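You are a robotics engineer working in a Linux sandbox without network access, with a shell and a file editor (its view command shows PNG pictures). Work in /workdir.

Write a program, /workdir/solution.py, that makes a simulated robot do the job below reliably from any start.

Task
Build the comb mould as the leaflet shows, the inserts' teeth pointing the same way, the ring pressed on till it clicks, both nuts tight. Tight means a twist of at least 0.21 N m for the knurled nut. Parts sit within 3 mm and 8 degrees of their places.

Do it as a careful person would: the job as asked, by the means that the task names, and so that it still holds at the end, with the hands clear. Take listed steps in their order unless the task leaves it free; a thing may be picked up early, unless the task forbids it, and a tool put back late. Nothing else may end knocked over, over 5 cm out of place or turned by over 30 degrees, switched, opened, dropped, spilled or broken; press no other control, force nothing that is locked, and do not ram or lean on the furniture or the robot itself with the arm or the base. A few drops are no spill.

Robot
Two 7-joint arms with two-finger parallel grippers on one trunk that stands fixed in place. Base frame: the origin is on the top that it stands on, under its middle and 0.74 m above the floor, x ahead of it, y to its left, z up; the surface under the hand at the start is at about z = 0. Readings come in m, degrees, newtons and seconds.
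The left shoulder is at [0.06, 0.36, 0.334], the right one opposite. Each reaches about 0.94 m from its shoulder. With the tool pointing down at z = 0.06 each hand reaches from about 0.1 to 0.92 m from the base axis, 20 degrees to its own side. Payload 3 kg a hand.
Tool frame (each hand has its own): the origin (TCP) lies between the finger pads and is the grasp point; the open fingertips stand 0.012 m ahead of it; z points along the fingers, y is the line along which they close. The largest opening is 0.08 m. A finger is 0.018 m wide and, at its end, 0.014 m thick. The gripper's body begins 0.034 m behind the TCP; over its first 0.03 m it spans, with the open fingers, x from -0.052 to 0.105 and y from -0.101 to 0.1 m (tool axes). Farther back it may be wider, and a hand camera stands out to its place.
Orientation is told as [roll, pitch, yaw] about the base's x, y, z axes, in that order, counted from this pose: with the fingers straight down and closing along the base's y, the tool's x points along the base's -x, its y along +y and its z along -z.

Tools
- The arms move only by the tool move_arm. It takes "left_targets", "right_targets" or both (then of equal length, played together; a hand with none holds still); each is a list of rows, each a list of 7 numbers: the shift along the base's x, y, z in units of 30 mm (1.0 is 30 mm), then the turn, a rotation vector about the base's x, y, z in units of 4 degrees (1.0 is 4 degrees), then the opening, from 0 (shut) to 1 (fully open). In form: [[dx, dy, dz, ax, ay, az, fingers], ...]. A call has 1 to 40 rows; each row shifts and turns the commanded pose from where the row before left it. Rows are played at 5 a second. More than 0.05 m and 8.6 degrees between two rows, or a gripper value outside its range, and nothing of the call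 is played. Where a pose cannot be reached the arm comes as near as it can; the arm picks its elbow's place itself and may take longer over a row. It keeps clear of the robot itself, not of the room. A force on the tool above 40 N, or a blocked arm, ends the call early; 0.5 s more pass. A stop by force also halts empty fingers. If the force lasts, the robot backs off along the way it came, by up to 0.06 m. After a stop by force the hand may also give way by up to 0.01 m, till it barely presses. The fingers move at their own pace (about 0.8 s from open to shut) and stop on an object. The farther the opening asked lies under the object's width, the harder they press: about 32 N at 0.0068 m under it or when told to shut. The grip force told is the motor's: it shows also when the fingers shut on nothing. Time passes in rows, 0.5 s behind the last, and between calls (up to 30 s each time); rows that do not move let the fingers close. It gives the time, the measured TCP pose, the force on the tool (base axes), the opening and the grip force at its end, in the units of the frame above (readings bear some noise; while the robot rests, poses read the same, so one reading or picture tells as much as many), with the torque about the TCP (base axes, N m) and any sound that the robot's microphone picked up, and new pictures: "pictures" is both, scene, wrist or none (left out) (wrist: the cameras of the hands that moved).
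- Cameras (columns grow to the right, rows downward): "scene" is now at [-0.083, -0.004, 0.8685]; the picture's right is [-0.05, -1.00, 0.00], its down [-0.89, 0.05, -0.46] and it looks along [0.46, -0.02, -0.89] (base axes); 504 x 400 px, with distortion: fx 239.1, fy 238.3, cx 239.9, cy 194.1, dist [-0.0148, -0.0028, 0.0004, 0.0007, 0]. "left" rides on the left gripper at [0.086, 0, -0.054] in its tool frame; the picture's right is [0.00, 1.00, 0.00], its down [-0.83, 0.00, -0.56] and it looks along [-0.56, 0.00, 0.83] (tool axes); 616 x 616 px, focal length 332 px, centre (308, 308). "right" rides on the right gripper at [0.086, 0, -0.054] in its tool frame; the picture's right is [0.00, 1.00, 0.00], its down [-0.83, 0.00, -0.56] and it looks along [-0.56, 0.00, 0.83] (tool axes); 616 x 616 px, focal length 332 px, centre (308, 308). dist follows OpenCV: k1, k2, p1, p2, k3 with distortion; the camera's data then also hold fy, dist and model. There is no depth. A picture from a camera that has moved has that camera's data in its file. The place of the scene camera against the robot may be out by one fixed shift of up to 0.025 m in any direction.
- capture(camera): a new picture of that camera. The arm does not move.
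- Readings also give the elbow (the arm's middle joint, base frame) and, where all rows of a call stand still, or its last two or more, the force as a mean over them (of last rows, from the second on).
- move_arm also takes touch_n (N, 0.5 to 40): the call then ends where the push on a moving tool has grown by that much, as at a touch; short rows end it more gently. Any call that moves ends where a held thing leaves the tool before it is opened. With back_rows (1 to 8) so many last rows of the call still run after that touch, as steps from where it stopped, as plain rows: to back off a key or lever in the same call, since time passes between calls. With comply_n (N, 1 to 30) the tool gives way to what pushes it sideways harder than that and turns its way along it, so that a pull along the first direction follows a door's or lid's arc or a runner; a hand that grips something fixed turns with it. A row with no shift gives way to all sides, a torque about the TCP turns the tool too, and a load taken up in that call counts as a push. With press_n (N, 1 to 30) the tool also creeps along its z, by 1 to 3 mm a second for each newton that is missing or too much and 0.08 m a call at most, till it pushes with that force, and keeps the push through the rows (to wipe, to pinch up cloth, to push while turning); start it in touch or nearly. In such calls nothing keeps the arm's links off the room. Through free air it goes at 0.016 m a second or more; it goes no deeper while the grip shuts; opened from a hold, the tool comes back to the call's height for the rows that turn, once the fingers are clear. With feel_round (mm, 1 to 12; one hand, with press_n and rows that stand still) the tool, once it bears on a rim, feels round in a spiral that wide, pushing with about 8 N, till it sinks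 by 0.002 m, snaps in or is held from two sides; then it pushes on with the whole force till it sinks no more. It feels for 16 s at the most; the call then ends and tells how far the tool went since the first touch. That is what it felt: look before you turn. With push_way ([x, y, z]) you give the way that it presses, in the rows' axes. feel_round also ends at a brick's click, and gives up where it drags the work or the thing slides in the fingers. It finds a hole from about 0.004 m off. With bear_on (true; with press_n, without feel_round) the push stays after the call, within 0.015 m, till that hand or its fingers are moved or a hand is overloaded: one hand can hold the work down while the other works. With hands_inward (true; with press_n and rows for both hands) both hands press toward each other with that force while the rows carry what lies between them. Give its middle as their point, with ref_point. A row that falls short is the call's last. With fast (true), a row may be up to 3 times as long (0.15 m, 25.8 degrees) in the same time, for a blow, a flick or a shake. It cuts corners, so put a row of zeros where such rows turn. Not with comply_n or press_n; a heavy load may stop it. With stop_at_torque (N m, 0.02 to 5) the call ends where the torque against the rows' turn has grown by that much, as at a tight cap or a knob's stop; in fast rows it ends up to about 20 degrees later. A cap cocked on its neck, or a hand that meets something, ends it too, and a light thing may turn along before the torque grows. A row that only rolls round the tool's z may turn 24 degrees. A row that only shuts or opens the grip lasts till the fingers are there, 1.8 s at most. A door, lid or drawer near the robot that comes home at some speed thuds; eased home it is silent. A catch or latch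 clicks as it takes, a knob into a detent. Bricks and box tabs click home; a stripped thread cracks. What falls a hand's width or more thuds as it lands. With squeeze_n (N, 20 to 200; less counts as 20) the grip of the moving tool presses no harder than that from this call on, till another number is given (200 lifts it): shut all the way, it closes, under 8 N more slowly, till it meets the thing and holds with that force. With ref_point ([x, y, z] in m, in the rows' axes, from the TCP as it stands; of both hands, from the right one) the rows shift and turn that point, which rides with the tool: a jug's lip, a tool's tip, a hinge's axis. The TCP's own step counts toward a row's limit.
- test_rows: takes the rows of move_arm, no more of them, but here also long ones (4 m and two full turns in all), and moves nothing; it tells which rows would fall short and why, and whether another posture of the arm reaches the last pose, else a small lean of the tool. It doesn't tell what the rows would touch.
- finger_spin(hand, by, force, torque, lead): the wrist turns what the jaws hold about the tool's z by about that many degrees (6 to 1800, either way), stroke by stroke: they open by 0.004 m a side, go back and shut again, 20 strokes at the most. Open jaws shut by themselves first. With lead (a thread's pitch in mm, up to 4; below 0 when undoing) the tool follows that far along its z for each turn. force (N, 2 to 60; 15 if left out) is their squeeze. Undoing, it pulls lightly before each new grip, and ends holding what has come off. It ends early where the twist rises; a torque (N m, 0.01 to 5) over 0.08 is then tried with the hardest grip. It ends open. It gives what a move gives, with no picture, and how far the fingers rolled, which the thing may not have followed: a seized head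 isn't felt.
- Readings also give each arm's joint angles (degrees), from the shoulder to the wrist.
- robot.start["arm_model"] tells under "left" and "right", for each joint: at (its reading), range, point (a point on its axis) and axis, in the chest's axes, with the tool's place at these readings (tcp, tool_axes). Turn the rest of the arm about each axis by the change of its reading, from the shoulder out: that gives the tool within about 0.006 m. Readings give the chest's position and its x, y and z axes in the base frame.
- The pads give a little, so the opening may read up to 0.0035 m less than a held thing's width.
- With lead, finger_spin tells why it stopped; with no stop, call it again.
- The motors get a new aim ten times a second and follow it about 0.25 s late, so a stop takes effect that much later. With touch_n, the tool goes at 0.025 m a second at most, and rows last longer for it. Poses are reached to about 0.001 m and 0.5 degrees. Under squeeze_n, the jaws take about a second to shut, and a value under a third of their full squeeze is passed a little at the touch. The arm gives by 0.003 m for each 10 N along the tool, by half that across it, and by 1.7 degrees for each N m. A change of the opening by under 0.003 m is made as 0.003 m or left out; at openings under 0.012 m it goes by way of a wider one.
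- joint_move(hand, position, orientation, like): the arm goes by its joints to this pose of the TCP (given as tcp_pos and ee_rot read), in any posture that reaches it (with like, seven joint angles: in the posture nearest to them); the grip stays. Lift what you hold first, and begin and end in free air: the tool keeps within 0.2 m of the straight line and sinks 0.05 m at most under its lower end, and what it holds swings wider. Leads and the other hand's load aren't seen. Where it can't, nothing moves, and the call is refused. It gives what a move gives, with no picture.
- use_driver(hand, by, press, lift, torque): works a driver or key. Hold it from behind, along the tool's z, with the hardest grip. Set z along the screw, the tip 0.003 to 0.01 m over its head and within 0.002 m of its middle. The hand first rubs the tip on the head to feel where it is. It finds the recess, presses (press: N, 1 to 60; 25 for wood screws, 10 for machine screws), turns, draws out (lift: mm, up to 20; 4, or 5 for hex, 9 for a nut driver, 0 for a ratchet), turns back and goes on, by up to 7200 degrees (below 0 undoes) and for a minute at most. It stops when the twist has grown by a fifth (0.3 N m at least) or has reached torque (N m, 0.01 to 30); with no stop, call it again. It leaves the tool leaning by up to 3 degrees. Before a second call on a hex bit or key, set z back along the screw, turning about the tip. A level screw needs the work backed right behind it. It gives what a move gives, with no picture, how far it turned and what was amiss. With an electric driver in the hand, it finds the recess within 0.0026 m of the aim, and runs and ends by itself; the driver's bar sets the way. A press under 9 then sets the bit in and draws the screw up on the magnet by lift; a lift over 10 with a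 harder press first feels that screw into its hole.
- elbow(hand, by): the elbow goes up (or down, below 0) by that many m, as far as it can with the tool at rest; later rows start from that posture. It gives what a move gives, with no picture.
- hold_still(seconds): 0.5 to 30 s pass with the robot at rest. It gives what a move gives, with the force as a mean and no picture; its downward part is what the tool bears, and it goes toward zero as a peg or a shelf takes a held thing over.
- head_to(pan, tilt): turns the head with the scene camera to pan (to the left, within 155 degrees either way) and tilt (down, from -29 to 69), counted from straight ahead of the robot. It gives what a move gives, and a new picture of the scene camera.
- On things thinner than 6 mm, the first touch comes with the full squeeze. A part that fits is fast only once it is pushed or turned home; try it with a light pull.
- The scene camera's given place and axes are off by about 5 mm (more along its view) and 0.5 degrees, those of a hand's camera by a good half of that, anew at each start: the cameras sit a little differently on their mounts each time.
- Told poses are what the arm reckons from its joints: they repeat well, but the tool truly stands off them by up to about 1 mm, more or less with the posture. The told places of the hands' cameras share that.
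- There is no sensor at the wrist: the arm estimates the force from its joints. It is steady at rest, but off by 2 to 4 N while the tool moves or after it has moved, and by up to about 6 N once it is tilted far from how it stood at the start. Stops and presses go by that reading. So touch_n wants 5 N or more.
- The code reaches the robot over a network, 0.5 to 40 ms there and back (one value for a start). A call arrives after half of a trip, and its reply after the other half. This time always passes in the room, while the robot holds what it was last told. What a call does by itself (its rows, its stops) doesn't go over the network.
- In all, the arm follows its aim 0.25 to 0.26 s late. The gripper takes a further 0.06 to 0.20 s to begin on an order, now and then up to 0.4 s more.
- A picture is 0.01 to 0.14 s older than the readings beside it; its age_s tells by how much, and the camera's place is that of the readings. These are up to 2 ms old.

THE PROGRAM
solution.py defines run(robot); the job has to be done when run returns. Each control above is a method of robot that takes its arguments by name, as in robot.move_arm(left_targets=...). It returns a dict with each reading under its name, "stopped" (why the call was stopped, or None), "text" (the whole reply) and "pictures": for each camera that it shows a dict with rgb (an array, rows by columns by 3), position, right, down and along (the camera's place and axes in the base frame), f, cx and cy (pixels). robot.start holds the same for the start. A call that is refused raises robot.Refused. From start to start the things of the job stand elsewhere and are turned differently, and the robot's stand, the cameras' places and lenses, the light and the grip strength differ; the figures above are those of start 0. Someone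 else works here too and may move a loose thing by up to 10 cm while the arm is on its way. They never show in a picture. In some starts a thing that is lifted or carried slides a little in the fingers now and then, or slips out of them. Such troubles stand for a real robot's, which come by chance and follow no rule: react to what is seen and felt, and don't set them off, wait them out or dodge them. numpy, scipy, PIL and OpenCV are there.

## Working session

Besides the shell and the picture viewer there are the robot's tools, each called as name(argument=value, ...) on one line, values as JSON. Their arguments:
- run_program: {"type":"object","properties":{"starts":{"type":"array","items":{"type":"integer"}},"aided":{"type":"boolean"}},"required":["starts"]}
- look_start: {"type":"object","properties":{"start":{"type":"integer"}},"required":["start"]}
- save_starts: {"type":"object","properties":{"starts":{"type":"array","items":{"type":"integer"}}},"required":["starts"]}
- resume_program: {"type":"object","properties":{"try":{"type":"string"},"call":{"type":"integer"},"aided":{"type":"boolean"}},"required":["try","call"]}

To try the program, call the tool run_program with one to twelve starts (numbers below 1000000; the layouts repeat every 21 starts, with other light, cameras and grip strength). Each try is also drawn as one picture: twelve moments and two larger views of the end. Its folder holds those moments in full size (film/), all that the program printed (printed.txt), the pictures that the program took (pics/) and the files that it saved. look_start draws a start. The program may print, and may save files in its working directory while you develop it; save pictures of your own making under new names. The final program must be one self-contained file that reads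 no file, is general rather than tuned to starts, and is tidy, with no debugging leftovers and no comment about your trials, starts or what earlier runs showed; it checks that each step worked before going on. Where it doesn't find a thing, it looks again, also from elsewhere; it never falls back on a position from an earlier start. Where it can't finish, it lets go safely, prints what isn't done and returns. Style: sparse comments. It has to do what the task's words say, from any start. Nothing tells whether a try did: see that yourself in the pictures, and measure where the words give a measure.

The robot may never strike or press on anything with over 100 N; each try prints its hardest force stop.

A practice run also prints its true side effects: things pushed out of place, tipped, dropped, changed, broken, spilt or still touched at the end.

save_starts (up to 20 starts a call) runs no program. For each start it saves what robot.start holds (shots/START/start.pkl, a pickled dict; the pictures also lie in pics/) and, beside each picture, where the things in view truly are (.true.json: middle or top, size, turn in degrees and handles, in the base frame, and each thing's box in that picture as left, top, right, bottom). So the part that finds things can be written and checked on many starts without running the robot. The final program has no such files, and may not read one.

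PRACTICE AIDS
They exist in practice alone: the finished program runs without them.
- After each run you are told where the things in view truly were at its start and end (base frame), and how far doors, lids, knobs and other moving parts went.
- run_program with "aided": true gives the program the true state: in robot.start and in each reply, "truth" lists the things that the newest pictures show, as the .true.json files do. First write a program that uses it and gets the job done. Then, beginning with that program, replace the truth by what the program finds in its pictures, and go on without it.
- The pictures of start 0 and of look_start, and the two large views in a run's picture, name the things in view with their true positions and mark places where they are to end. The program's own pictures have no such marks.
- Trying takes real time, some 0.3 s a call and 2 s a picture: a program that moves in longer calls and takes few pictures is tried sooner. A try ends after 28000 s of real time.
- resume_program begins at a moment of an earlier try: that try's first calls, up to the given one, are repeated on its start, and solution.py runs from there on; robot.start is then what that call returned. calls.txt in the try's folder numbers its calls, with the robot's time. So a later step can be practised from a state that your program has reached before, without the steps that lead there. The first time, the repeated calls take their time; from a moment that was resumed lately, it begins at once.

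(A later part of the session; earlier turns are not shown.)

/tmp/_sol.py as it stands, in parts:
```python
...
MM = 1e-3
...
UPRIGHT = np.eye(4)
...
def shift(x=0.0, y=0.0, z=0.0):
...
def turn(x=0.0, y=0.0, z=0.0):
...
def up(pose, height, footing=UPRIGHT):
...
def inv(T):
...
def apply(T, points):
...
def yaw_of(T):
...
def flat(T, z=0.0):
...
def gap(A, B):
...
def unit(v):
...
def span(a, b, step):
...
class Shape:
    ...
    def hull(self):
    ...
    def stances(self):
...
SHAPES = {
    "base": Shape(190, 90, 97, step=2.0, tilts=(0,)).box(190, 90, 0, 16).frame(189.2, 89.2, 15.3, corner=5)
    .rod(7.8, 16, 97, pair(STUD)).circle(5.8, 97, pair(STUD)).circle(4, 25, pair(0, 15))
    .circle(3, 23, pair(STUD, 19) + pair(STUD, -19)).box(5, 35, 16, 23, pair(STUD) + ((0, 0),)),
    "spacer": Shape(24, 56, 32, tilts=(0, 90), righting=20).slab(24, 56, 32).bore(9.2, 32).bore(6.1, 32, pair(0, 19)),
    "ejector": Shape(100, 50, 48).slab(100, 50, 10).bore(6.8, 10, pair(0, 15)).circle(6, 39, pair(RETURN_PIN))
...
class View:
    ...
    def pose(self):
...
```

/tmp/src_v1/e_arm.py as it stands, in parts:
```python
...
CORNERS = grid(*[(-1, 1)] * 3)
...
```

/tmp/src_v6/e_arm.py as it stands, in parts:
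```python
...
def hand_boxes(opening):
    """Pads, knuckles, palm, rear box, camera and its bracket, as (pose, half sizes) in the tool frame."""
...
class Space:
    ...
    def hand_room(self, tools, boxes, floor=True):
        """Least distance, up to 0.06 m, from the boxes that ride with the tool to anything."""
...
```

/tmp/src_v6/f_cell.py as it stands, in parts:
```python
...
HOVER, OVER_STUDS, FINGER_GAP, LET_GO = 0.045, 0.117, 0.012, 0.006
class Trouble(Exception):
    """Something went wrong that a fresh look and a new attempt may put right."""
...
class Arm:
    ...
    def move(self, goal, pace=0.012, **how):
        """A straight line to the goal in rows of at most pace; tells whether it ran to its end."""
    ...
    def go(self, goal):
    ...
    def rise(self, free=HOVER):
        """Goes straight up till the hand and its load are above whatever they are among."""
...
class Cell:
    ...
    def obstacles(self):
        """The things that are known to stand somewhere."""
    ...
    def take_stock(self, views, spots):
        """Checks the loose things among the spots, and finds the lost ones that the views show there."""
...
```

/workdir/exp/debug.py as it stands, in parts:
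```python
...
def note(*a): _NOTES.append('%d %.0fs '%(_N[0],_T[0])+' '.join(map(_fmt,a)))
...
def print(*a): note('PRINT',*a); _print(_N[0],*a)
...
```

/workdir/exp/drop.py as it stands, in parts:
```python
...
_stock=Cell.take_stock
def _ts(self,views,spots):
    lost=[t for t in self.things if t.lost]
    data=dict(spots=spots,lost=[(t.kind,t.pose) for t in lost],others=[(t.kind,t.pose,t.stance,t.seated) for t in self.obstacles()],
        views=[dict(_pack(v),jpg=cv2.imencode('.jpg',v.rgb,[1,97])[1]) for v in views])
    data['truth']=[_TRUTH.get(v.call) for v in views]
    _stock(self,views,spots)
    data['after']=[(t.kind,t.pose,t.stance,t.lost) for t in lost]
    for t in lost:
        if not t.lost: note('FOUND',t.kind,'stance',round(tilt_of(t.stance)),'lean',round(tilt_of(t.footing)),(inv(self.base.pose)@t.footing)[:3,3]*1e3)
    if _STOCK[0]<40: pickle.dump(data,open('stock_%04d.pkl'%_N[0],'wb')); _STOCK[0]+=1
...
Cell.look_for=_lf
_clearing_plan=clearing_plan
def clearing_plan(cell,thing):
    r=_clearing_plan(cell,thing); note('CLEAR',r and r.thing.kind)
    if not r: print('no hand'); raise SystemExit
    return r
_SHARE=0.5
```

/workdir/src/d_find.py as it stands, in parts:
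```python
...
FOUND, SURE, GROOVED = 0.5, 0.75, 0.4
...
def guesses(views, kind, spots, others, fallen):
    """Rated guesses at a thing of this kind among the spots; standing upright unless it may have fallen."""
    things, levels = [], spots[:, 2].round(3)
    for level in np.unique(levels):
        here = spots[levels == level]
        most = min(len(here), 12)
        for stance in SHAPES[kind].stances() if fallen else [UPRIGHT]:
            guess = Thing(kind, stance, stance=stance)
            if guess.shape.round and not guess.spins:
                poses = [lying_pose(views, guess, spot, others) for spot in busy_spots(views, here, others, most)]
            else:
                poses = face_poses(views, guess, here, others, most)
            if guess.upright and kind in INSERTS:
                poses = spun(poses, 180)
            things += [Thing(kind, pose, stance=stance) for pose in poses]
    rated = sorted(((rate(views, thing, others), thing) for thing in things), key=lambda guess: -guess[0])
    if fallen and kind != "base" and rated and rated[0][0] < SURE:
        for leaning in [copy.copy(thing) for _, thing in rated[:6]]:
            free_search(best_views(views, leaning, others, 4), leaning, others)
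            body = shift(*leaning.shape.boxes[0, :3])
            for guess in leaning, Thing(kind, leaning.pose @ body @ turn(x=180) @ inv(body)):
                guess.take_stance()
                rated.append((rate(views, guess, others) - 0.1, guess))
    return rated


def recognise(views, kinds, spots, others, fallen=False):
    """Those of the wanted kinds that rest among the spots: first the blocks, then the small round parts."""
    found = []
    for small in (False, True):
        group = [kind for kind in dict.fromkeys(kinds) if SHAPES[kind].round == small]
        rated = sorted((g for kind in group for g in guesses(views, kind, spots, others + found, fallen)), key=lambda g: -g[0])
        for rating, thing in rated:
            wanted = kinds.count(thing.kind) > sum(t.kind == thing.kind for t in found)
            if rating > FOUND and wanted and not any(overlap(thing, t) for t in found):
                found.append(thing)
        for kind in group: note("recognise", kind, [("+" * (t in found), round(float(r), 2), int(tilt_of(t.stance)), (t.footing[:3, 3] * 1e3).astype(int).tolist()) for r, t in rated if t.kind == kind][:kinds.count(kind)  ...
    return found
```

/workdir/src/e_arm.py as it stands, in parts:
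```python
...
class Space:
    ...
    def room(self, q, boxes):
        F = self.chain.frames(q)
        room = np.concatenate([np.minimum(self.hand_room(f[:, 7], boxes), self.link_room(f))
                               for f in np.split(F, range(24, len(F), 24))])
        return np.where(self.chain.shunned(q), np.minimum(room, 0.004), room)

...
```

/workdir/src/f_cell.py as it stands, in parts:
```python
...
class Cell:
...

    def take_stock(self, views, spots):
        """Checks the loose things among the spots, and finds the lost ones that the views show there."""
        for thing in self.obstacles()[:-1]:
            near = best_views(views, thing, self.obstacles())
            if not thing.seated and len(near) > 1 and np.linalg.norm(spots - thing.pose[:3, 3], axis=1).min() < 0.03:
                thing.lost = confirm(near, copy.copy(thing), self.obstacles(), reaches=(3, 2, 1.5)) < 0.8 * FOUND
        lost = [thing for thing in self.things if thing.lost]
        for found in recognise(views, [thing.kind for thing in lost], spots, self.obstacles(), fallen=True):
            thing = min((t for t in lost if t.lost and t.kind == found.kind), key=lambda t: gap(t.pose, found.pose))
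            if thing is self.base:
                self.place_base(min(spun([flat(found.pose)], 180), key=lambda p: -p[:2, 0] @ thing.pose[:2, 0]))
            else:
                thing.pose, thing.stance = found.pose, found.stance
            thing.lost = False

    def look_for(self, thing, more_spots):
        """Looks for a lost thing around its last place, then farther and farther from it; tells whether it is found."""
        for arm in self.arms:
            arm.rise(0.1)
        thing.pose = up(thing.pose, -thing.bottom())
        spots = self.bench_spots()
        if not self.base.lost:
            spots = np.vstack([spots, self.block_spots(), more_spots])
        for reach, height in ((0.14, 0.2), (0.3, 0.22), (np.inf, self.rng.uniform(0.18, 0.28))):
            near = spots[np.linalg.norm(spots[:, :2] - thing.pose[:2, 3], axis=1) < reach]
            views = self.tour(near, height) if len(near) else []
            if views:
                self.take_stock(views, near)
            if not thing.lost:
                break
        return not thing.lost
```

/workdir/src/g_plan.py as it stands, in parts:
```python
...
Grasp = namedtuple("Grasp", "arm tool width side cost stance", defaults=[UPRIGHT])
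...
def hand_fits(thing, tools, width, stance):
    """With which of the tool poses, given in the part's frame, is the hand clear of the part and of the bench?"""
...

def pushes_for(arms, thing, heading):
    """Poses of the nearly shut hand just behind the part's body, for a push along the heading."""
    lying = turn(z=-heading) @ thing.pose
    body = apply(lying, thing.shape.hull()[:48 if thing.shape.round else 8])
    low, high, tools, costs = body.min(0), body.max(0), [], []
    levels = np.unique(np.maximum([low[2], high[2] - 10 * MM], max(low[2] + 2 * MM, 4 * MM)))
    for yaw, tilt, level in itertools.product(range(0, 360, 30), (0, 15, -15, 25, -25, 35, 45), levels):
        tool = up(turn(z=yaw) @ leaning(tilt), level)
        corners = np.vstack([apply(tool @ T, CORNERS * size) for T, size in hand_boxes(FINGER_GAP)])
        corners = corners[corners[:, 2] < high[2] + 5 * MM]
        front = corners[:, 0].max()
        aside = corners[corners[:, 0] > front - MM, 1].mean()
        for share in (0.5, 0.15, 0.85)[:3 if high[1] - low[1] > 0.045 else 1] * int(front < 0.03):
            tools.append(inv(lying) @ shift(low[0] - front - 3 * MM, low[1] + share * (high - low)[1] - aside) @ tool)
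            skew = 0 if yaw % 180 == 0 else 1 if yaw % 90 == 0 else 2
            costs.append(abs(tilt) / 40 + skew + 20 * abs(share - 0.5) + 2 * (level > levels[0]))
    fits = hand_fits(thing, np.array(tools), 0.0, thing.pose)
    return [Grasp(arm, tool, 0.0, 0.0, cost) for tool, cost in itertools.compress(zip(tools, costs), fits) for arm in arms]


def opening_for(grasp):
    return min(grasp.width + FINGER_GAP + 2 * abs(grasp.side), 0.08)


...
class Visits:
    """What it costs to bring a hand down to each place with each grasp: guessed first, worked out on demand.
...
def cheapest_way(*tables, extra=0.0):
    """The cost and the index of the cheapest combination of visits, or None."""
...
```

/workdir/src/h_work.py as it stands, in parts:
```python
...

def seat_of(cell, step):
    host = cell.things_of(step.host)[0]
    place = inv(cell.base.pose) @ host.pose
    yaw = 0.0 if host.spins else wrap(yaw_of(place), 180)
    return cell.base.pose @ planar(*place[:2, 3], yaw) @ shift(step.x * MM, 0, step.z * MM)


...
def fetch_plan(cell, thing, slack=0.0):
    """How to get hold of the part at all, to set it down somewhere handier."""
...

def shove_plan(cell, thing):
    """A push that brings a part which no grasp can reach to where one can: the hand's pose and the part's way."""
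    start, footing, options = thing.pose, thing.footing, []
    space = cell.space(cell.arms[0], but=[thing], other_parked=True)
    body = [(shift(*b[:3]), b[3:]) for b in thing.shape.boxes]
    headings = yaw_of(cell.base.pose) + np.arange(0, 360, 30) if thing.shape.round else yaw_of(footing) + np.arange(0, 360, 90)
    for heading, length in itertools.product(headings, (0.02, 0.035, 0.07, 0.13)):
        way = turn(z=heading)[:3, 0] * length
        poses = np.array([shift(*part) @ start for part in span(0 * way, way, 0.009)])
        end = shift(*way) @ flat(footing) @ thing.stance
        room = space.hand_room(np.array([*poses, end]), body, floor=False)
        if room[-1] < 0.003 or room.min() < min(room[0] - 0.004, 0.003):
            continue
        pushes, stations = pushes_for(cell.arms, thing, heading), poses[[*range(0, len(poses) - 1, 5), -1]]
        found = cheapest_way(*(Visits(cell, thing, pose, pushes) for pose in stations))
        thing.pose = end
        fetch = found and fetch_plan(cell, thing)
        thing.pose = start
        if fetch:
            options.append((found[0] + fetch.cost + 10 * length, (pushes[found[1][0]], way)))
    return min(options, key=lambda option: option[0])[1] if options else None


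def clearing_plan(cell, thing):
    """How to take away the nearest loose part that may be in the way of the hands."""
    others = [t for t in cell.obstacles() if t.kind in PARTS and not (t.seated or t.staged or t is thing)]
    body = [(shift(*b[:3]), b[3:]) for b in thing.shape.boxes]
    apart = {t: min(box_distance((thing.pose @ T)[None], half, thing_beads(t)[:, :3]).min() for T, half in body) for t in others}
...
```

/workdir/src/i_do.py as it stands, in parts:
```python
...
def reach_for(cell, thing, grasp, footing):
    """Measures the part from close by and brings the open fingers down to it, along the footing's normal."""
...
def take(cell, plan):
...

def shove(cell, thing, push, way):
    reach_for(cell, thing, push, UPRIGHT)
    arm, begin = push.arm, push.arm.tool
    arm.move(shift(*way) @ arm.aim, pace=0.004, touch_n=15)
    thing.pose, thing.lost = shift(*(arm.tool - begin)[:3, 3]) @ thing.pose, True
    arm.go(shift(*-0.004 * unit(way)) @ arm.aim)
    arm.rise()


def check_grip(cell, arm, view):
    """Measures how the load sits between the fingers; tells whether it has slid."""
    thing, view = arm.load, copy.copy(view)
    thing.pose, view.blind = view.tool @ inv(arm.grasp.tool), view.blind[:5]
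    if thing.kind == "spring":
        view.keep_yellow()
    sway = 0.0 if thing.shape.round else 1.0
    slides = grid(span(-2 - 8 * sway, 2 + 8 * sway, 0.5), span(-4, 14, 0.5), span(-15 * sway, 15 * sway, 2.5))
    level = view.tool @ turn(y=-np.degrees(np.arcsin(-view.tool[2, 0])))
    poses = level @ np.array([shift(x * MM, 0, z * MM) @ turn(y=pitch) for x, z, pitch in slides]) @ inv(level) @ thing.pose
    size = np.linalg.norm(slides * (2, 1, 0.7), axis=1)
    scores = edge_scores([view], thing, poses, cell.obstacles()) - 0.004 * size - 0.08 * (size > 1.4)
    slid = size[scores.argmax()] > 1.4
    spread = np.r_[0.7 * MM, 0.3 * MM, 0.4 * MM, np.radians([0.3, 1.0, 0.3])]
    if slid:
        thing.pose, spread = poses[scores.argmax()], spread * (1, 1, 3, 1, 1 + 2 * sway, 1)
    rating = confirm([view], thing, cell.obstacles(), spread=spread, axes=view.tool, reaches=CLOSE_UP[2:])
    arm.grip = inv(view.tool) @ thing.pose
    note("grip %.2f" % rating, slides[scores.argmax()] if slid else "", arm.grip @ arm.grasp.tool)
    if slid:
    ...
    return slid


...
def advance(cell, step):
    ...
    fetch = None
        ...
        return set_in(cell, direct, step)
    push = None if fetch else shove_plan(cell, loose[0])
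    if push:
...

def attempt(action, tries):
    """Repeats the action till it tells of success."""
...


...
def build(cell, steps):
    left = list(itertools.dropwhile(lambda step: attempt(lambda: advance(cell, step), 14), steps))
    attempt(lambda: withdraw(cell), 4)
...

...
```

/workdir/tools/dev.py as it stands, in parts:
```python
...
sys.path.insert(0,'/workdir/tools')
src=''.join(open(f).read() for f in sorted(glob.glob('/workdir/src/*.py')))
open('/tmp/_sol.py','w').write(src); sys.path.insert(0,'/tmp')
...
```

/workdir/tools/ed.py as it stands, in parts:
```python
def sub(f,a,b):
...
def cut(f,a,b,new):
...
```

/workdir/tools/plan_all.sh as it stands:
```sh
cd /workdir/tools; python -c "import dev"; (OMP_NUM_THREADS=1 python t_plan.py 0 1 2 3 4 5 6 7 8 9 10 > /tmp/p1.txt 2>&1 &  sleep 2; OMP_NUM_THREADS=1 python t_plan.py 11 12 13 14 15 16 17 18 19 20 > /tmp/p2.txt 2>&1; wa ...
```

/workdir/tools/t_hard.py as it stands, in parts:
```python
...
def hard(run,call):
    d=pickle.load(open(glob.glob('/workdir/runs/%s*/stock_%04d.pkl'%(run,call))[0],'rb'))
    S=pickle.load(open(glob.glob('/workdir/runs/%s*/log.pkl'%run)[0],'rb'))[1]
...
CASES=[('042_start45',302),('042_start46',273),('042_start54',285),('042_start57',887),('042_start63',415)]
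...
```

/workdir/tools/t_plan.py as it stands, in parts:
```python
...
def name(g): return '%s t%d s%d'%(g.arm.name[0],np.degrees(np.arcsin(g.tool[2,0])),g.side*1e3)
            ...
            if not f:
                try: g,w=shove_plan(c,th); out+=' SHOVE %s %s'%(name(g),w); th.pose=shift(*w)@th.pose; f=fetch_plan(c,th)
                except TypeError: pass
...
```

```bash
cd /workdir/tools && python - <<'EOF'
from ed import *
import os; os.chdir('/workdir/src')
sub('e_arm.py','np.minimum(room, 0.004), room)','np.minimum(room, 0.008), room)')
sub('d_find.py','''    things, levels = [], spots[:, 2].round(3)
''','''    things, levels, stances = [], spots[:, 2].round(3), SHAPES[kind].stances() if fallen else [UPRIGHT]
''')
sub('d_find.py','for stance in SHAPES[kind].stances() if fallen else [UPRIGHT]:','for stance in stances:')
sub('d_find.py','''        for leaning in [copy.copy(thing) for _, thing in rated[:6]]:
''','''        seeds = [[copy.copy(thing) for _, thing in rated if thing.stance is stance][:3] for stance in stances]
        for leaning in itertools.chain(*seeds):
''')
sub('d_find.py','def recognise(views, kinds, spots, others, fallen=False):','def recognise(views, kinds, spots, others, fallen=False, least=FOUND):')
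sub('d_find.py','if rating > FOUND and wanted','if rating > least and wanted')
sub('f_cell.py','def take_stock(self, views, spots):','def take_stock(self, views, spots, least):')
sub('f_cell.py','self.obstacles(), fallen=True):','self.obstacles(), True, least):')
sub('f_cell.py','for reach, height in ((0.14, 0.2), (0.3, 0.22), (np.inf, self.rng.uniform(0.18, 0.28))):','for reach, height, least in ((0.14, 0.2, 0.62), (0.3, 0.22, 0.58), (np.inf, self.rng.uniform(0.18, 0.28), FOUND)):')
sub('f_cell.py','self.take_stock(views, near)','self.take_stock(views, near, least)')
cut('g_plan.py','def pushes_for','def opening_for','''def pushes_for(arms, thing, heading, space):
    """Poses of the nearly shut hand just behind the part's body, for a push along the heading."""
    lying, boxes = turn(z=-heading) @ thing.pose, hand_boxes(FINGER_GAP)
    body = apply(lying, thing.shape.hull()[:48 if thing.shape.round else 8])
    low, high, tools, costs = body.min(0), body.max(0), [], []
    levels = np.unique(np.maximum([low[2], high[2] - 10 * MM], max(low[2] + 2 * MM, 4 * MM)))
    count = int((high[1] - low[1]) / 0.045)
    for yaw, tilt, level in itertools.product(range(0, 360, 30), (0, 15, -15, 25, -25, 35, 45), levels):
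        tool = up(turn(z=yaw) @ leaning(tilt), level)
        corners = np.vstack([apply(tool @ T, CORNERS * size) for T, size in boxes])
        corners = corners[corners[:, 2] < high[2] + 5 * MM]
        front = corners[:, 0].max()
        aside = corners[corners[:, 0] > front - MM, 1].mean()
        for offset in np.arange(-count, count + 1) * 0.019 if front < 0.03 else ():
            tools.append(inv(lying) @ shift(low[0] - front - 3 * MM, (low[1] + high[1]) / 2 + offset - aside) @ tool)
            skew = 0 if yaw % 180 == 0 else 1 if yaw % 90 == 0 else 2
            costs.append(abs(tilt) / 40 + skew + abs(offset) / 0.006 + 2 * (level > levels[0]))
    tools = np.array(tools)
    fits = hand_fits(thing, tools, 0.0, thing.pose) & (space.hand_room(thing.pose @ tools, boxes, floor=False) > 0)
    return [Grasp(arm, tool, 0.0, 0.0, cost) for tool, cost in itertools.compress(zip(tools, costs), fits) for arm in arms]


''')
sub('h_work.py','''

def seat_of''','''# Whether a grasp will reach the part afterwards, the hand's pose, and the part's way.
Push = namedtuple("Push", "cost helps grasp way")


def seat_of''')
cut('h_work.py','def shove_plan','def clearing_plan','''def shove_plan(cell, thing):
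    """A push that brings the part to where a grasp can reach it, or else just farther from the mould."""
    start, footing, options = thing.pose, thing.footing, []
    space = cell.space(cell.arms[0], but=[thing], other_parked=True)
    body = [(shift(*b[:3]), b[3:]) for b in thing.shape.boxes]
    guide, stride = (cell.base.pose, 30) if thing.shape.round else (footing, 90)
    for heading, length in itertools.product(yaw_of(guide) + np.arange(0, 360, stride), (0.02, 0.035, 0.07, 0.13)):
        way = turn(z=heading)[:3, 0] * length
        poses = np.array([shift(*part) @ start for part in span(0 * way, way, 0.009)])
        end = shift(*way) @ flat(footing) @ thing.stance
        room = space.hand_room(np.array([*poses, end]), body, floor=False)
        if room.min() < min(room[0] - 0.004, 0.003):
            continue
        pushes, stations = pushes_for(cell.arms, thing, heading, space), poses[[*range(0, len(poses) - 1, 5), -1]]
        found = pushes and cheapest_way(*(Visits(cell, thing, pose, pushes) for pose in stations))
        thing.pose = end
        fetch = found and room[-1] > 0.003 and fetch_plan(cell, thing)
        thing.pose = start
        gain = gap(end, cell.base.pose) - gap(start, cell.base.pose)
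        if fetch or found and gain > 0.01:
            cost = found[0] + (fetch.cost + 10 * length if fetch else 100 - 200 * gain)
            options.append(Push(cost, bool(fetch), pushes[found[1][0]], way))
    return min(options, key=lambda push: push.cost, default=None)


''')
cut('i_do.py','def shove(','def check_grip','''def shove(cell, thing, push):
    reach_for(cell, thing, push.grasp, UPRIGHT)
    arm, begin = push.grasp.arm, push.grasp.arm.tool
    arm.move(shift(*push.way) @ arm.aim, pace=0.004, touch_n=24)
    thing.pose, thing.lost = shift(*(arm.tool - begin)[:3, 3]) @ thing.pose, True
    arm.go(shift(*-0.004 * unit(push.way)) @ arm.aim)
    arm.rise()


def work_free(cell, thing):
    """For a part that no hand can get at: pushes it out, makes room around it, or takes it with little clearance."""
    push = shove_plan(cell, thing)
    fetch = None if push and push.helps else clearing_plan(cell, thing)
    if push and not fetch:
        note("== shove", thing.kind, push.way * 1e3, push.helps)
        shove(cell, thing, push)
    elif fetch := fetch or fetch_plan(cell, thing, slack=3.5 * MM):
        note("==", fetch.thing.kind, "clear", fetch.grasp.arm.name, round(float(fetch.cost), 1))
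        take(cell, fetch)
    else:
        raise Trouble(f"no hand can get at the {thing.kind}")


''')
cut('i_do.py','    push = None if fetch else shove_plan','def attempt','''    if fetch:
        note("==", fetch.thing.kind, "fetch", fetch.grasp.arm.name, round(float(fetch.cost), 1), int(np.degrees(np.arcsin((fetch.pose @ fetch.grasp.tool)[2, 0]))))
        take(cell, fetch)
    else:
        work_free(cell, loose[0])
    return False


''')
sub('i_do.py','step), 14)','step), 20)')
os.chdir('/workdir')
for f in ('exp/drop.py','exp/stocks.py'):
    sub(f,'def _ts(self,views,spots):','def _ts(self,views,spots,least):'); sub(f,'_stock(self,views,spots)','_stock(self,views,spots,least)')
sub('tools/t_plan.py','g,w=shove_plan(c,th);','_,hp,g,w=shove_plan(c,th); out+="" if hp else " BLIND";')
EOF
grep -n "take_stock\|clearing_plan" ../exp/drop.py; python - <<'EOF'
from ed import *
cut('/workdir/exp/drop.py','_clearing_plan=','_SHARE=0.5','''_work_free=work_free
def work_free(cell,thing):
    try: _work_free(cell,thing)
    except Trouble as t:
        if 'no hand' in str(t): print('no hand'); raise SystemExit
        raise
''')
EOF
cat > t_tmp.py <<'EOF'
from t_hard import *
for run,call in CASES+[('047_start63',439)]:
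    c,step,th=hard(run,call); t0=time.time()
    c.things=[t for t in c.things if t.seated or t is th or t.kind=='stand']
    p=shove_plan(c,th); f=None if p else fetch_plan(c,th,slack=.0035)
    print(run,th.kind,p and (p.helps,name(p.grasp),(inv(c.base.pose)[:3,:3]@p.way)*1e3,(inv(c.base.pose)@th.pose@p.grasp.tool)[:3,3]*1e3),f and (f.cost,name(f.grasp)),round(time.time()-t0),flush=True)
EOF
python t_tmp.py & python t_plan.py 0 8 15 0:1 8:2 15:3 | sed -E 's/ [a-z]{3,4}:[lr][0-9.]+(t[0-9]+)?(d[0-9]+)?//g' | cut -c1-520; wait
```

```text
24:_stock=Cell.take_stock
35:Cell.take_stock=_ts
43:_clearing_plan=clearing_plan
44:def clearing_plan(cell,thing):
45:    r=_clearing_plan(cell,thing); note('CLEAR',r and r.thing.kind)
042_start45 spring None (np.float64(4.661027031419036), 'r t0 s-9') 11
042_start46 spring (True, 'l t-26 s0', array([ -0., -70.,   0.]), array([-93.1,  28.5,  43.1])) None 6
042_start54 ejector (True, 'l t22 s0', array([  0.3, -70. ,   0. ]), array([36.2, -9.5, 35.7])) None 10
042_start57 sprue (True, 'r t8 s0', array([130.,  -0.,   0.]), array([-45.3, -61.9,  25.2])) None 12
0  [cavi [0.3  0.12] r t0 s9 3.7 -> [0.28 0.01]] [copp [0.14 0.2 ] l t52 s-9 5.0 -> [0.32 0.05]] [top [0.74 0.26] l t35 s0 2.5 -> [0.28 0.01]] [ring [ 0.86 -0.05] r t25 s0 1.3 -> [ 0.56 -0.11]] [nut [0.82 0.05] l t14 s0 1.1 -> [ 0.52 -0.11]] 9
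8  [spri [0.11 0.06] r t25 s0 1.3 -> [0.33 0.01]] [spri [ 0.15 -0.07] l t14 s0 1.1 -> [0.33 0.01]] [cavi [0.31 0.16] SHOVE l t-25 s0 [ 0.   -0.03  0.  ] r t0 s0 0.7 -> [0.29 0.05]](18s) [copp [ 0.16 -0.21] l t35 s0 2.2 -> [0.33 0.01]] [spru [ 0.87 -0.02] r t35 s0 1.8 -> [ 0.49 -0.11]] [nut [0.72 0.25] l t25 s0 1.6 -> [ 0.49 -0.11]] 29
15  [cavi [0.55 0.36] SHOVE l t-14 s0 [-0.03 -0.    0.  ] l t0 s0 0.6 -> [ 0.66 -0.07]](16s) 19
0:1  [cavi [0.3  0.12] r t0 s9 3.7 -> [0.28 0.01]] [copp [0.14 0.2 ] l t52 s0 4.4 -> [0.32 0.05]] [top [0.74 0.26] l t35 s0 2.5 -> [0.28 0.01]] [ring [ 0.86 -0.05] r t25 s0 1.3 -> [ 0.56 -0.11]] [nut [0.82 0.06] l t14 s0 1.1 -> [ 0.52 -0.11]] 9
8:2  [spri [0.11 0.06] r t25 s0 1.3 -> [0.33 0.01]] [cavi [0.31 0.16] SHOVE l t-25 s0 [ 0.   -0.03  0.  ] r t0 s0 0.7 -> [0.3  0.05]](19s) [copp [ 0.16 -0.21] l t35 s0 2.1 -> [0.33 0.01]] [spru [ 0.87 -0.02] r t35 s0 1.8 -> [ 0.49 -0.11]] [nut [0.72 0.25] l t25 s0 1.6 -> [ 0.49 -0.11]] 28
15:3  [cavi [0.55 0.36] SHOVE l t-14 s0 [-0.03 -0.    0.  ] l t0 s0 0.6 -> [ 0.66 -0.07]](16s) 19
042_start63 cavity (True, 'l t0 s0', array([-69.8,   5.6,   0. ]), array([189.9,  39.8,  16.2])) None 77
047_start63 cavity (False, 'r t-3 s0', array([ 2.9, 34.9,  0. ]), array([10.4, 26.4, 41.2])) None 4
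```

```bash
cd /workdir; wc -l src/*; ls; ls tools exp
```

```text
    92 src/a_geom.py
   172 src/b_shapes.py
   296 src/c_vision.py
   236 src/d_find.py
   266 src/e_arm.py
   335 src/f_cell.py
   212 src/g_plan.py
   114 src/h_work.py
   372 src/i_do.py
  2095 total
exp
pics
runs
shots
solution.py
src
start0
tools
v
exp:
debug.py
drop.py
jamb.py
margin.py
null.py
one.py
onestep.py
refuse.py
spin.py
stocks.py
survey.py
twist.py

tools:
base.py
build.py
dev.py
ed.py
fake.py
layouts.py
multi.py
nuts.py
plan_all.sh
plan_some.sh
plot.py
rect.py
replay.py
resume.py
seats.py
show.py
state.py
stock.py
sum.py
t_arm.py
t_bench.py
t_fit.py
t_grip.py
t_hard.py
t_jamb.py
t_last.py
t_m2.py
t_map.py
t_margin.py
t_plan.py
t_plate.py
t_post.py
t_ref.py
t_room.py
t_rz.py
t_slide.py
t_stocks.py
t_survey.py
t_tmp.py
t_why.py
truth.py
```

```bash
cd /workdir; cat src/a_geom.py src/b_shapes.py
```

```text
"""Builds the comb mould: finds the parts with the cameras and stacks them in the leaflet's order."""
import copy
import heapq
import itertools
from collections import namedtuple

import cv2
import numpy as np
from scipy import fft, ndimage
from scipy.linalg import block_diag
from scipy.spatial.transform import Rotation

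MM = 1e-3
HANDS = ("left", "right")
UPRIGHT = np.eye(4)
DOWN = np.diag([-1.0, 1.0, -1.0, 1.0])


# ---------------------------------------------------------------- geometry

def shift(x=0.0, y=0.0, z=0.0):
    T = np.eye(4)
    T[:3, 3] = x, y, z
    return T


def turn(x=0.0, y=0.0, z=0.0):
    T = np.eye(4)
    T[:3, :3] = Rotation.from_rotvec([x, y, z], degrees=True).as_matrix()
    return T


def planar(x, y, yaw=0.0, z=0.0):
    return shift(x, y, z) @ turn(z=yaw)


def up(pose, height, footing=UPRIGHT):
    return shift(*height * footing[:3, 2]) @ pose


def nudge(v):
    """The pose change for three shifts (m) and a rotation vector (rad)."""
    return shift(*v[:3]) @ turn(*np.degrees(v[3:6]))


def inv(T):
    return np.linalg.inv(T)


def apply(T, points):
    return points @ np.swapaxes(T[..., :3, :3], -1, -2) + T[..., None, :3, 3]


def yaw_of(T):
    return np.degrees(np.arctan2(T[1, 0], T[0, 0]))


def tilt_of(T):
    return np.degrees(np.arccos(np.clip(T[2, 2], -1, 1)))


def rotvec_of(T):
    return Rotation.from_matrix(T[..., :3, :3]).as_rotvec()


def flat(T, z=0.0):
    return planar(T[0, 3], T[1, 3], yaw_of(T), z)


def spun(poses, period, step=30):
    """The poses, each turned in all the ways that leave a part of that period looking the same."""
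    return np.array([pose @ turn(z=yaw) for pose in poses for yaw in np.arange(0, 360, period or step)])


def gap(A, B):
    return float(np.hypot(*(A[:2, 3] - B[:2, 3])))


def wrap(angle, period=360.0):
    return (angle + period / 2) % period - period / 2


def unit(v):
    return v / (np.linalg.norm(v, axis=-1, keepdims=True) + 1e-12)


def grid(*axes):
    return np.stack(np.meshgrid(*axes, indexing="ij"), -1).reshape(-1, len(axes))


def span(a, b, step):
    return np.linspace(a, b, int(np.ceil(np.linalg.norm(np.subtract(b, a)) / step)) + 1)


# ---------------------------------------------------------------- shapes

X, Y, Z = np.eye(3)
CORNERS = grid(*[(-1, 1)] * 3)


def compass(count):
    angles = np.linspace(0, 2 * np.pi, count, endpoint=False)
    return np.column_stack([np.cos(angles), np.sin(angles), 0 * angles])


class Shape:
    """Edges to match in pictures and boxes that take up room; sizes are given in mm.

    An edge point's row holds its place, its tangent, the normals of the two faces that meet there,
    the radius of the rod whose side it is, and its weight. The shape can rest at its tilts,
    and from the righting tilt it falls back upright.
    """

    def __init__(self, length, width, height, period=180.0, step=1.5, tilts=(0, 90, 180), righting=56):
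        self.size = np.array([length, width, height]) * MM
        self.period, self.step, self.tilts, self.righting = period, step, tilts, righting
        self.round = period == 0
        self.rows, self.boxes = np.zeros((0, 14)), np.zeros((0, 6))
        self.grooves = None

    def edge(self, points, tangents, facing=Z, beside=None, radius=0.0, weight=1.0):
        columns = (points * MM, tangents, facing, facing if beside is None else beside, [radius * MM], [weight])
        rows = [np.broadcast_to(c, (len(points), np.shape(c)[-1])) for c in columns]
        self.rows = np.vstack([self.rows, np.hstack(rows)])
        return self

    def line(self, a, b, **how):
        return self.edge(span(a, b, self.step), unit(np.subtract(b, a)), **how)

    def frame(self, length, width, z, facing=Z, rim=False, corner=3, at=0):
        for out, reach, side in ((X, length, width), (-X, length, width), (Y, width, length), (-Y, width, length)):
            middle, half = out * reach / 2 + (at, 0, z), np.cross(Z, out) * (side / 2 - corner)
            self.line(middle - half, middle + half, facing=facing, beside=out if rim else None)
        return self

    def circle(self, diameter, z, at=((0, 0),), facing=Z, rim=False, **how):
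        out = compass(max(16, int(np.pi * diameter)))
        for x, y in at:
            self.edge(out * diameter / 2 + (x, y, z), np.cross(Z, out), facing, out if rim else None, **how)
        return self

    def bore(self, diameter, high, at=((0, 0),)):
        return self.circle(diameter, high, at).circle(diameter, 0, at, -Z)

    def box(self, length, width, low, high, at=((0, 0),)):
        for x, y in at:
            box = np.array([x, y, (low + high) / 2, length / 2, width / 2, (high - low) / 2])
            self.boxes = np.vstack([self.boxes, box * MM])
        return self

    def slab(self, length, width, height):
        self.box(length, width, 0, height).frame(length, width, height, rim=True).frame(length, width, 0, -Z, True)
        for x, y in grid((-1, 1), (-1, 1)):
            corner = np.array([x * length / 2, y * width / 2, 0])
            self.line(corner + 3 * Z, corner + (height - 3) * Z, facing=x * X, beside=y * Y)
        return self

    def rod(self, diameter, low, high, at=((0, 0),), weight=1.0):
        for (x, y), side in itertools.product(at, (-1, 1)):
            self.line((x, y, low + 1), (x, y, high - 1.5), facing=0 * Z, radius=side * diameter / 2, weight=weight)
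        return self.box(diameter, diameter, low, high, at)

    def rims(self, diameter, low, high):
        return self.circle(diameter, high, rim=True).circle(diameter, low, facing=-Z, rim=True)

    def coil_end(self, diameter, wire, z, facing):
        """A ring of round wire, of which the outline shows."""
        self.circle(diameter, z, facing=facing, rim=True, radius=-facing[2] * wire / 2)
        return self.circle(diameter, z, facing=facing, radius=facing[2] * wire / 2)

    def hull(self):
        outward = CORNERS if not self.round else np.vstack([compass(24) + Z, compass(24) - Z])
        return np.vstack([box[:3] + outward * box[3:] for box in self.boxes])

    def resting(self, rotation):
        """The stance in which the shape, turned like that, rests on a level surface."""
        points = apply(rotation, self.hull())
        middle = (points.min(0) + points.max(0)) / 2
        return shift(-middle[0], -middle[1], -points[:, 2].min()) @ rotation

    def stances(self):
        turns = [turn(y=tilt) for tilt in self.tilts]
        if 90 in self.tilts and not self.round:
            turns += [turn(x=90)] + [turn(x=-90), turn(y=-90)] * (self.period == 360)
        return [self.resting(rotation) for rotation in turns]


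def pair(x, y=0):
    return (-x, -y), (x, y)


INSERT_FACE = grid(np.arange(-23.5, 24, 0.7), np.arange(-17.5, 18, 1.4), [14]) * MM


def comb_insert(side, teeth):
    """Half of the comb: the teeth point along -y and the spine is closed towards side * x."""
    s = Shape(50, 38, 14, period=360, step=1.0).slab(49.8, 38, 14)
    s.line((side * 17, 14.5, 14), (-side * 23, 14.5, 14)).line((side * 21, 7, 14), (side * 21, 11, 14))
    x, y, _ = INSERT_FACE.T / MM
    in_tooth = np.any([np.abs(x - middle) < width / 2 for middle, width in teeth], 0) & (y > -15) & (y < 6)
    s.grooves = in_tooth | ((np.abs(y - 10.3) < 4.2) & (side * x < 21))
    return s


STUD, RETURN_PIN, EJECTOR_PIN = 66, 38, 16
SHAPES = {
    "base": Shape(190, 90, 97, step=2.0, tilts=(0,)).box(190, 90, 0, 16).frame(189.2, 89.2, 15.3, corner=5)
    .rod(7.8, 16, 97, pair(STUD)).circle(5.8, 97, pair(STUD)).circle(4, 25, pair(0, 15))
    .circle(3, 23, pair(STUD, 19) + pair(STUD, -19)).box(5, 35, 16, 23, pair(STUD) + ((0, 0),)),
    "spacer": Shape(24, 56, 32, tilts=(0, 90), righting=20).slab(24, 56, 32).bore(9.2, 32).bore(6.1, 32, pair(0, 19)),
    "ejector": Shape(100, 50, 48).slab(100, 50, 10).bore(6.8, 10, pair(0, 15)).circle(6, 39, pair(RETURN_PIN))
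    .rod(7.9, 10, 39, pair(RETURN_PIN), 0.5).rod(4.8, 10, 48, pair(EJECTOR_PIN), 0.5),
    "spring": Shape(16, 16, 22, 0, tilts=(0, 90), righting=20).rod(15.5, 0, 22, weight=0.5)
    .coil_end(12.6, 3.2, 20.4, Z).coil_end(12.6, 3.2, 1.6, -Z),
    "cavity": Shape(160, 56, 16, step=2.0).slab(160, 56, 16).frame(101, 38.8, 16, corner=1).bore(8.8, 16, pair(STUD))
    .bore(9.4, 10, pair(RETURN_PIN)).bore(6.2, 10, pair(EJECTOR_PIN)),
    "brass": comb_insert(-1, [(-12.5 + 6.96 * i, 2.8) for i in range(6)]),
    "copper": comb_insert(1, [(-22.45 + 3.61 * i, 1.4) for i in range(12)]),
    "bush": Shape(16, 16, 14, 0, tilts=(0, 90), righting=30).rod(15.9, 0, 14).rims(16, 1, 13)
    .bore(13.8, 14).bore(8.6, 14),
    "top": Shape(160, 56, 20, step=2.0).slab(160, 56, 20).bore(16.8, 20, pair(STUD)).circle(12.8, 20)
    .frame(101, 38.8, 0, -Z, corner=1),
    "sprue": Shape(22, 22, 23, 0, tilts=(0, 63, 90, 129, 180), righting=0).rod(22, 11, 19).rims(22, 11, 18)
    .rod(11, 0, 11).circle(10.5, 0, facing=-Z, rim=True).box(14, 14, 19, 23).circle(14, 22.7, rim=True)
    .circle(2.1, 21, weight=0.5),
    "ring": Shape(42, 42, 12, 0).rod(42, 0, 12).rims(41.4, 0.2, 11.7).circle(15.3, 12).circle(23, 0, facing=-Z),
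    "nut": Shape(30, 30, 16, 0, righting=30).rod(29.6, 5, 16).rims(29.7, 4.8, 16).bore(8.5, 16).box(20, 20, 0, 5)
    .circle(20, 0, facing=-Z, rim=True),
    "stand": Shape(36, 36, 14, 90, tilts=(0,)).slab(36, 36, 14).circle(14, 14),
}


def leaflet_point(u, v):
    """A place on the leaflet's face in mm: u to the right of its middle, v up from its foot."""
    return np.array([u, -93 + 0.472 * v, 3 + 0.882 * v])


def leaflet_shape():
    s = Shape(420, 193, 265, period=360, step=10)
    for left, right, low, high in ((-210, 210, 0, 297), (48, 193, 11, 82)):
        corners = [leaflet_point(*c) for c in ((left, low), (right, low), (right, high), (left, high))]
        for a, b in zip(corners, np.roll(corners, 1, 0)):
            s.line(a, b, facing=(0, -0.882, 0.472))
    for v in range(0, 297, 33):
        _, y, z = leaflet_point(0, v + 33)
        s.box(420, 93 - y, z - 29, z, [(0, (93 + y) / 2 + 2)])
    return s


def tape_shape():
    s = Shape(792, 292, 0, step=8)
    for x, less in itertools.product((-252, 252), (0, 24)):
        s.frame(288 - less, 292 - less, 0, corner=12, at=x)
    return s


def fingers_shape():
    """The edges of the open fingers that their own camera sees, in the tool frame."""
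    s = Shape(18, 120, 40, period=360, step=1.0)
    ends = (((9, 49.1, -4), (9, 49.1, 9)), ((9, 54.1, -4), (9, 54.1, 9)), ((9, 41, 10.1), (9, 53, 10.1)),
            ((9, 48.6, -6), (9, 57, -19)), ((9, 56, -6), (9, 61, -13.2)), ((8, 48, -5.2), (-8, 48, -5.2)))
    for side, line in itertools.product((-1, 1), ends):
        s.line(*np.multiply(line, (1, side, 1)) - (0, 0, 0.8), facing=X)
    return s
```

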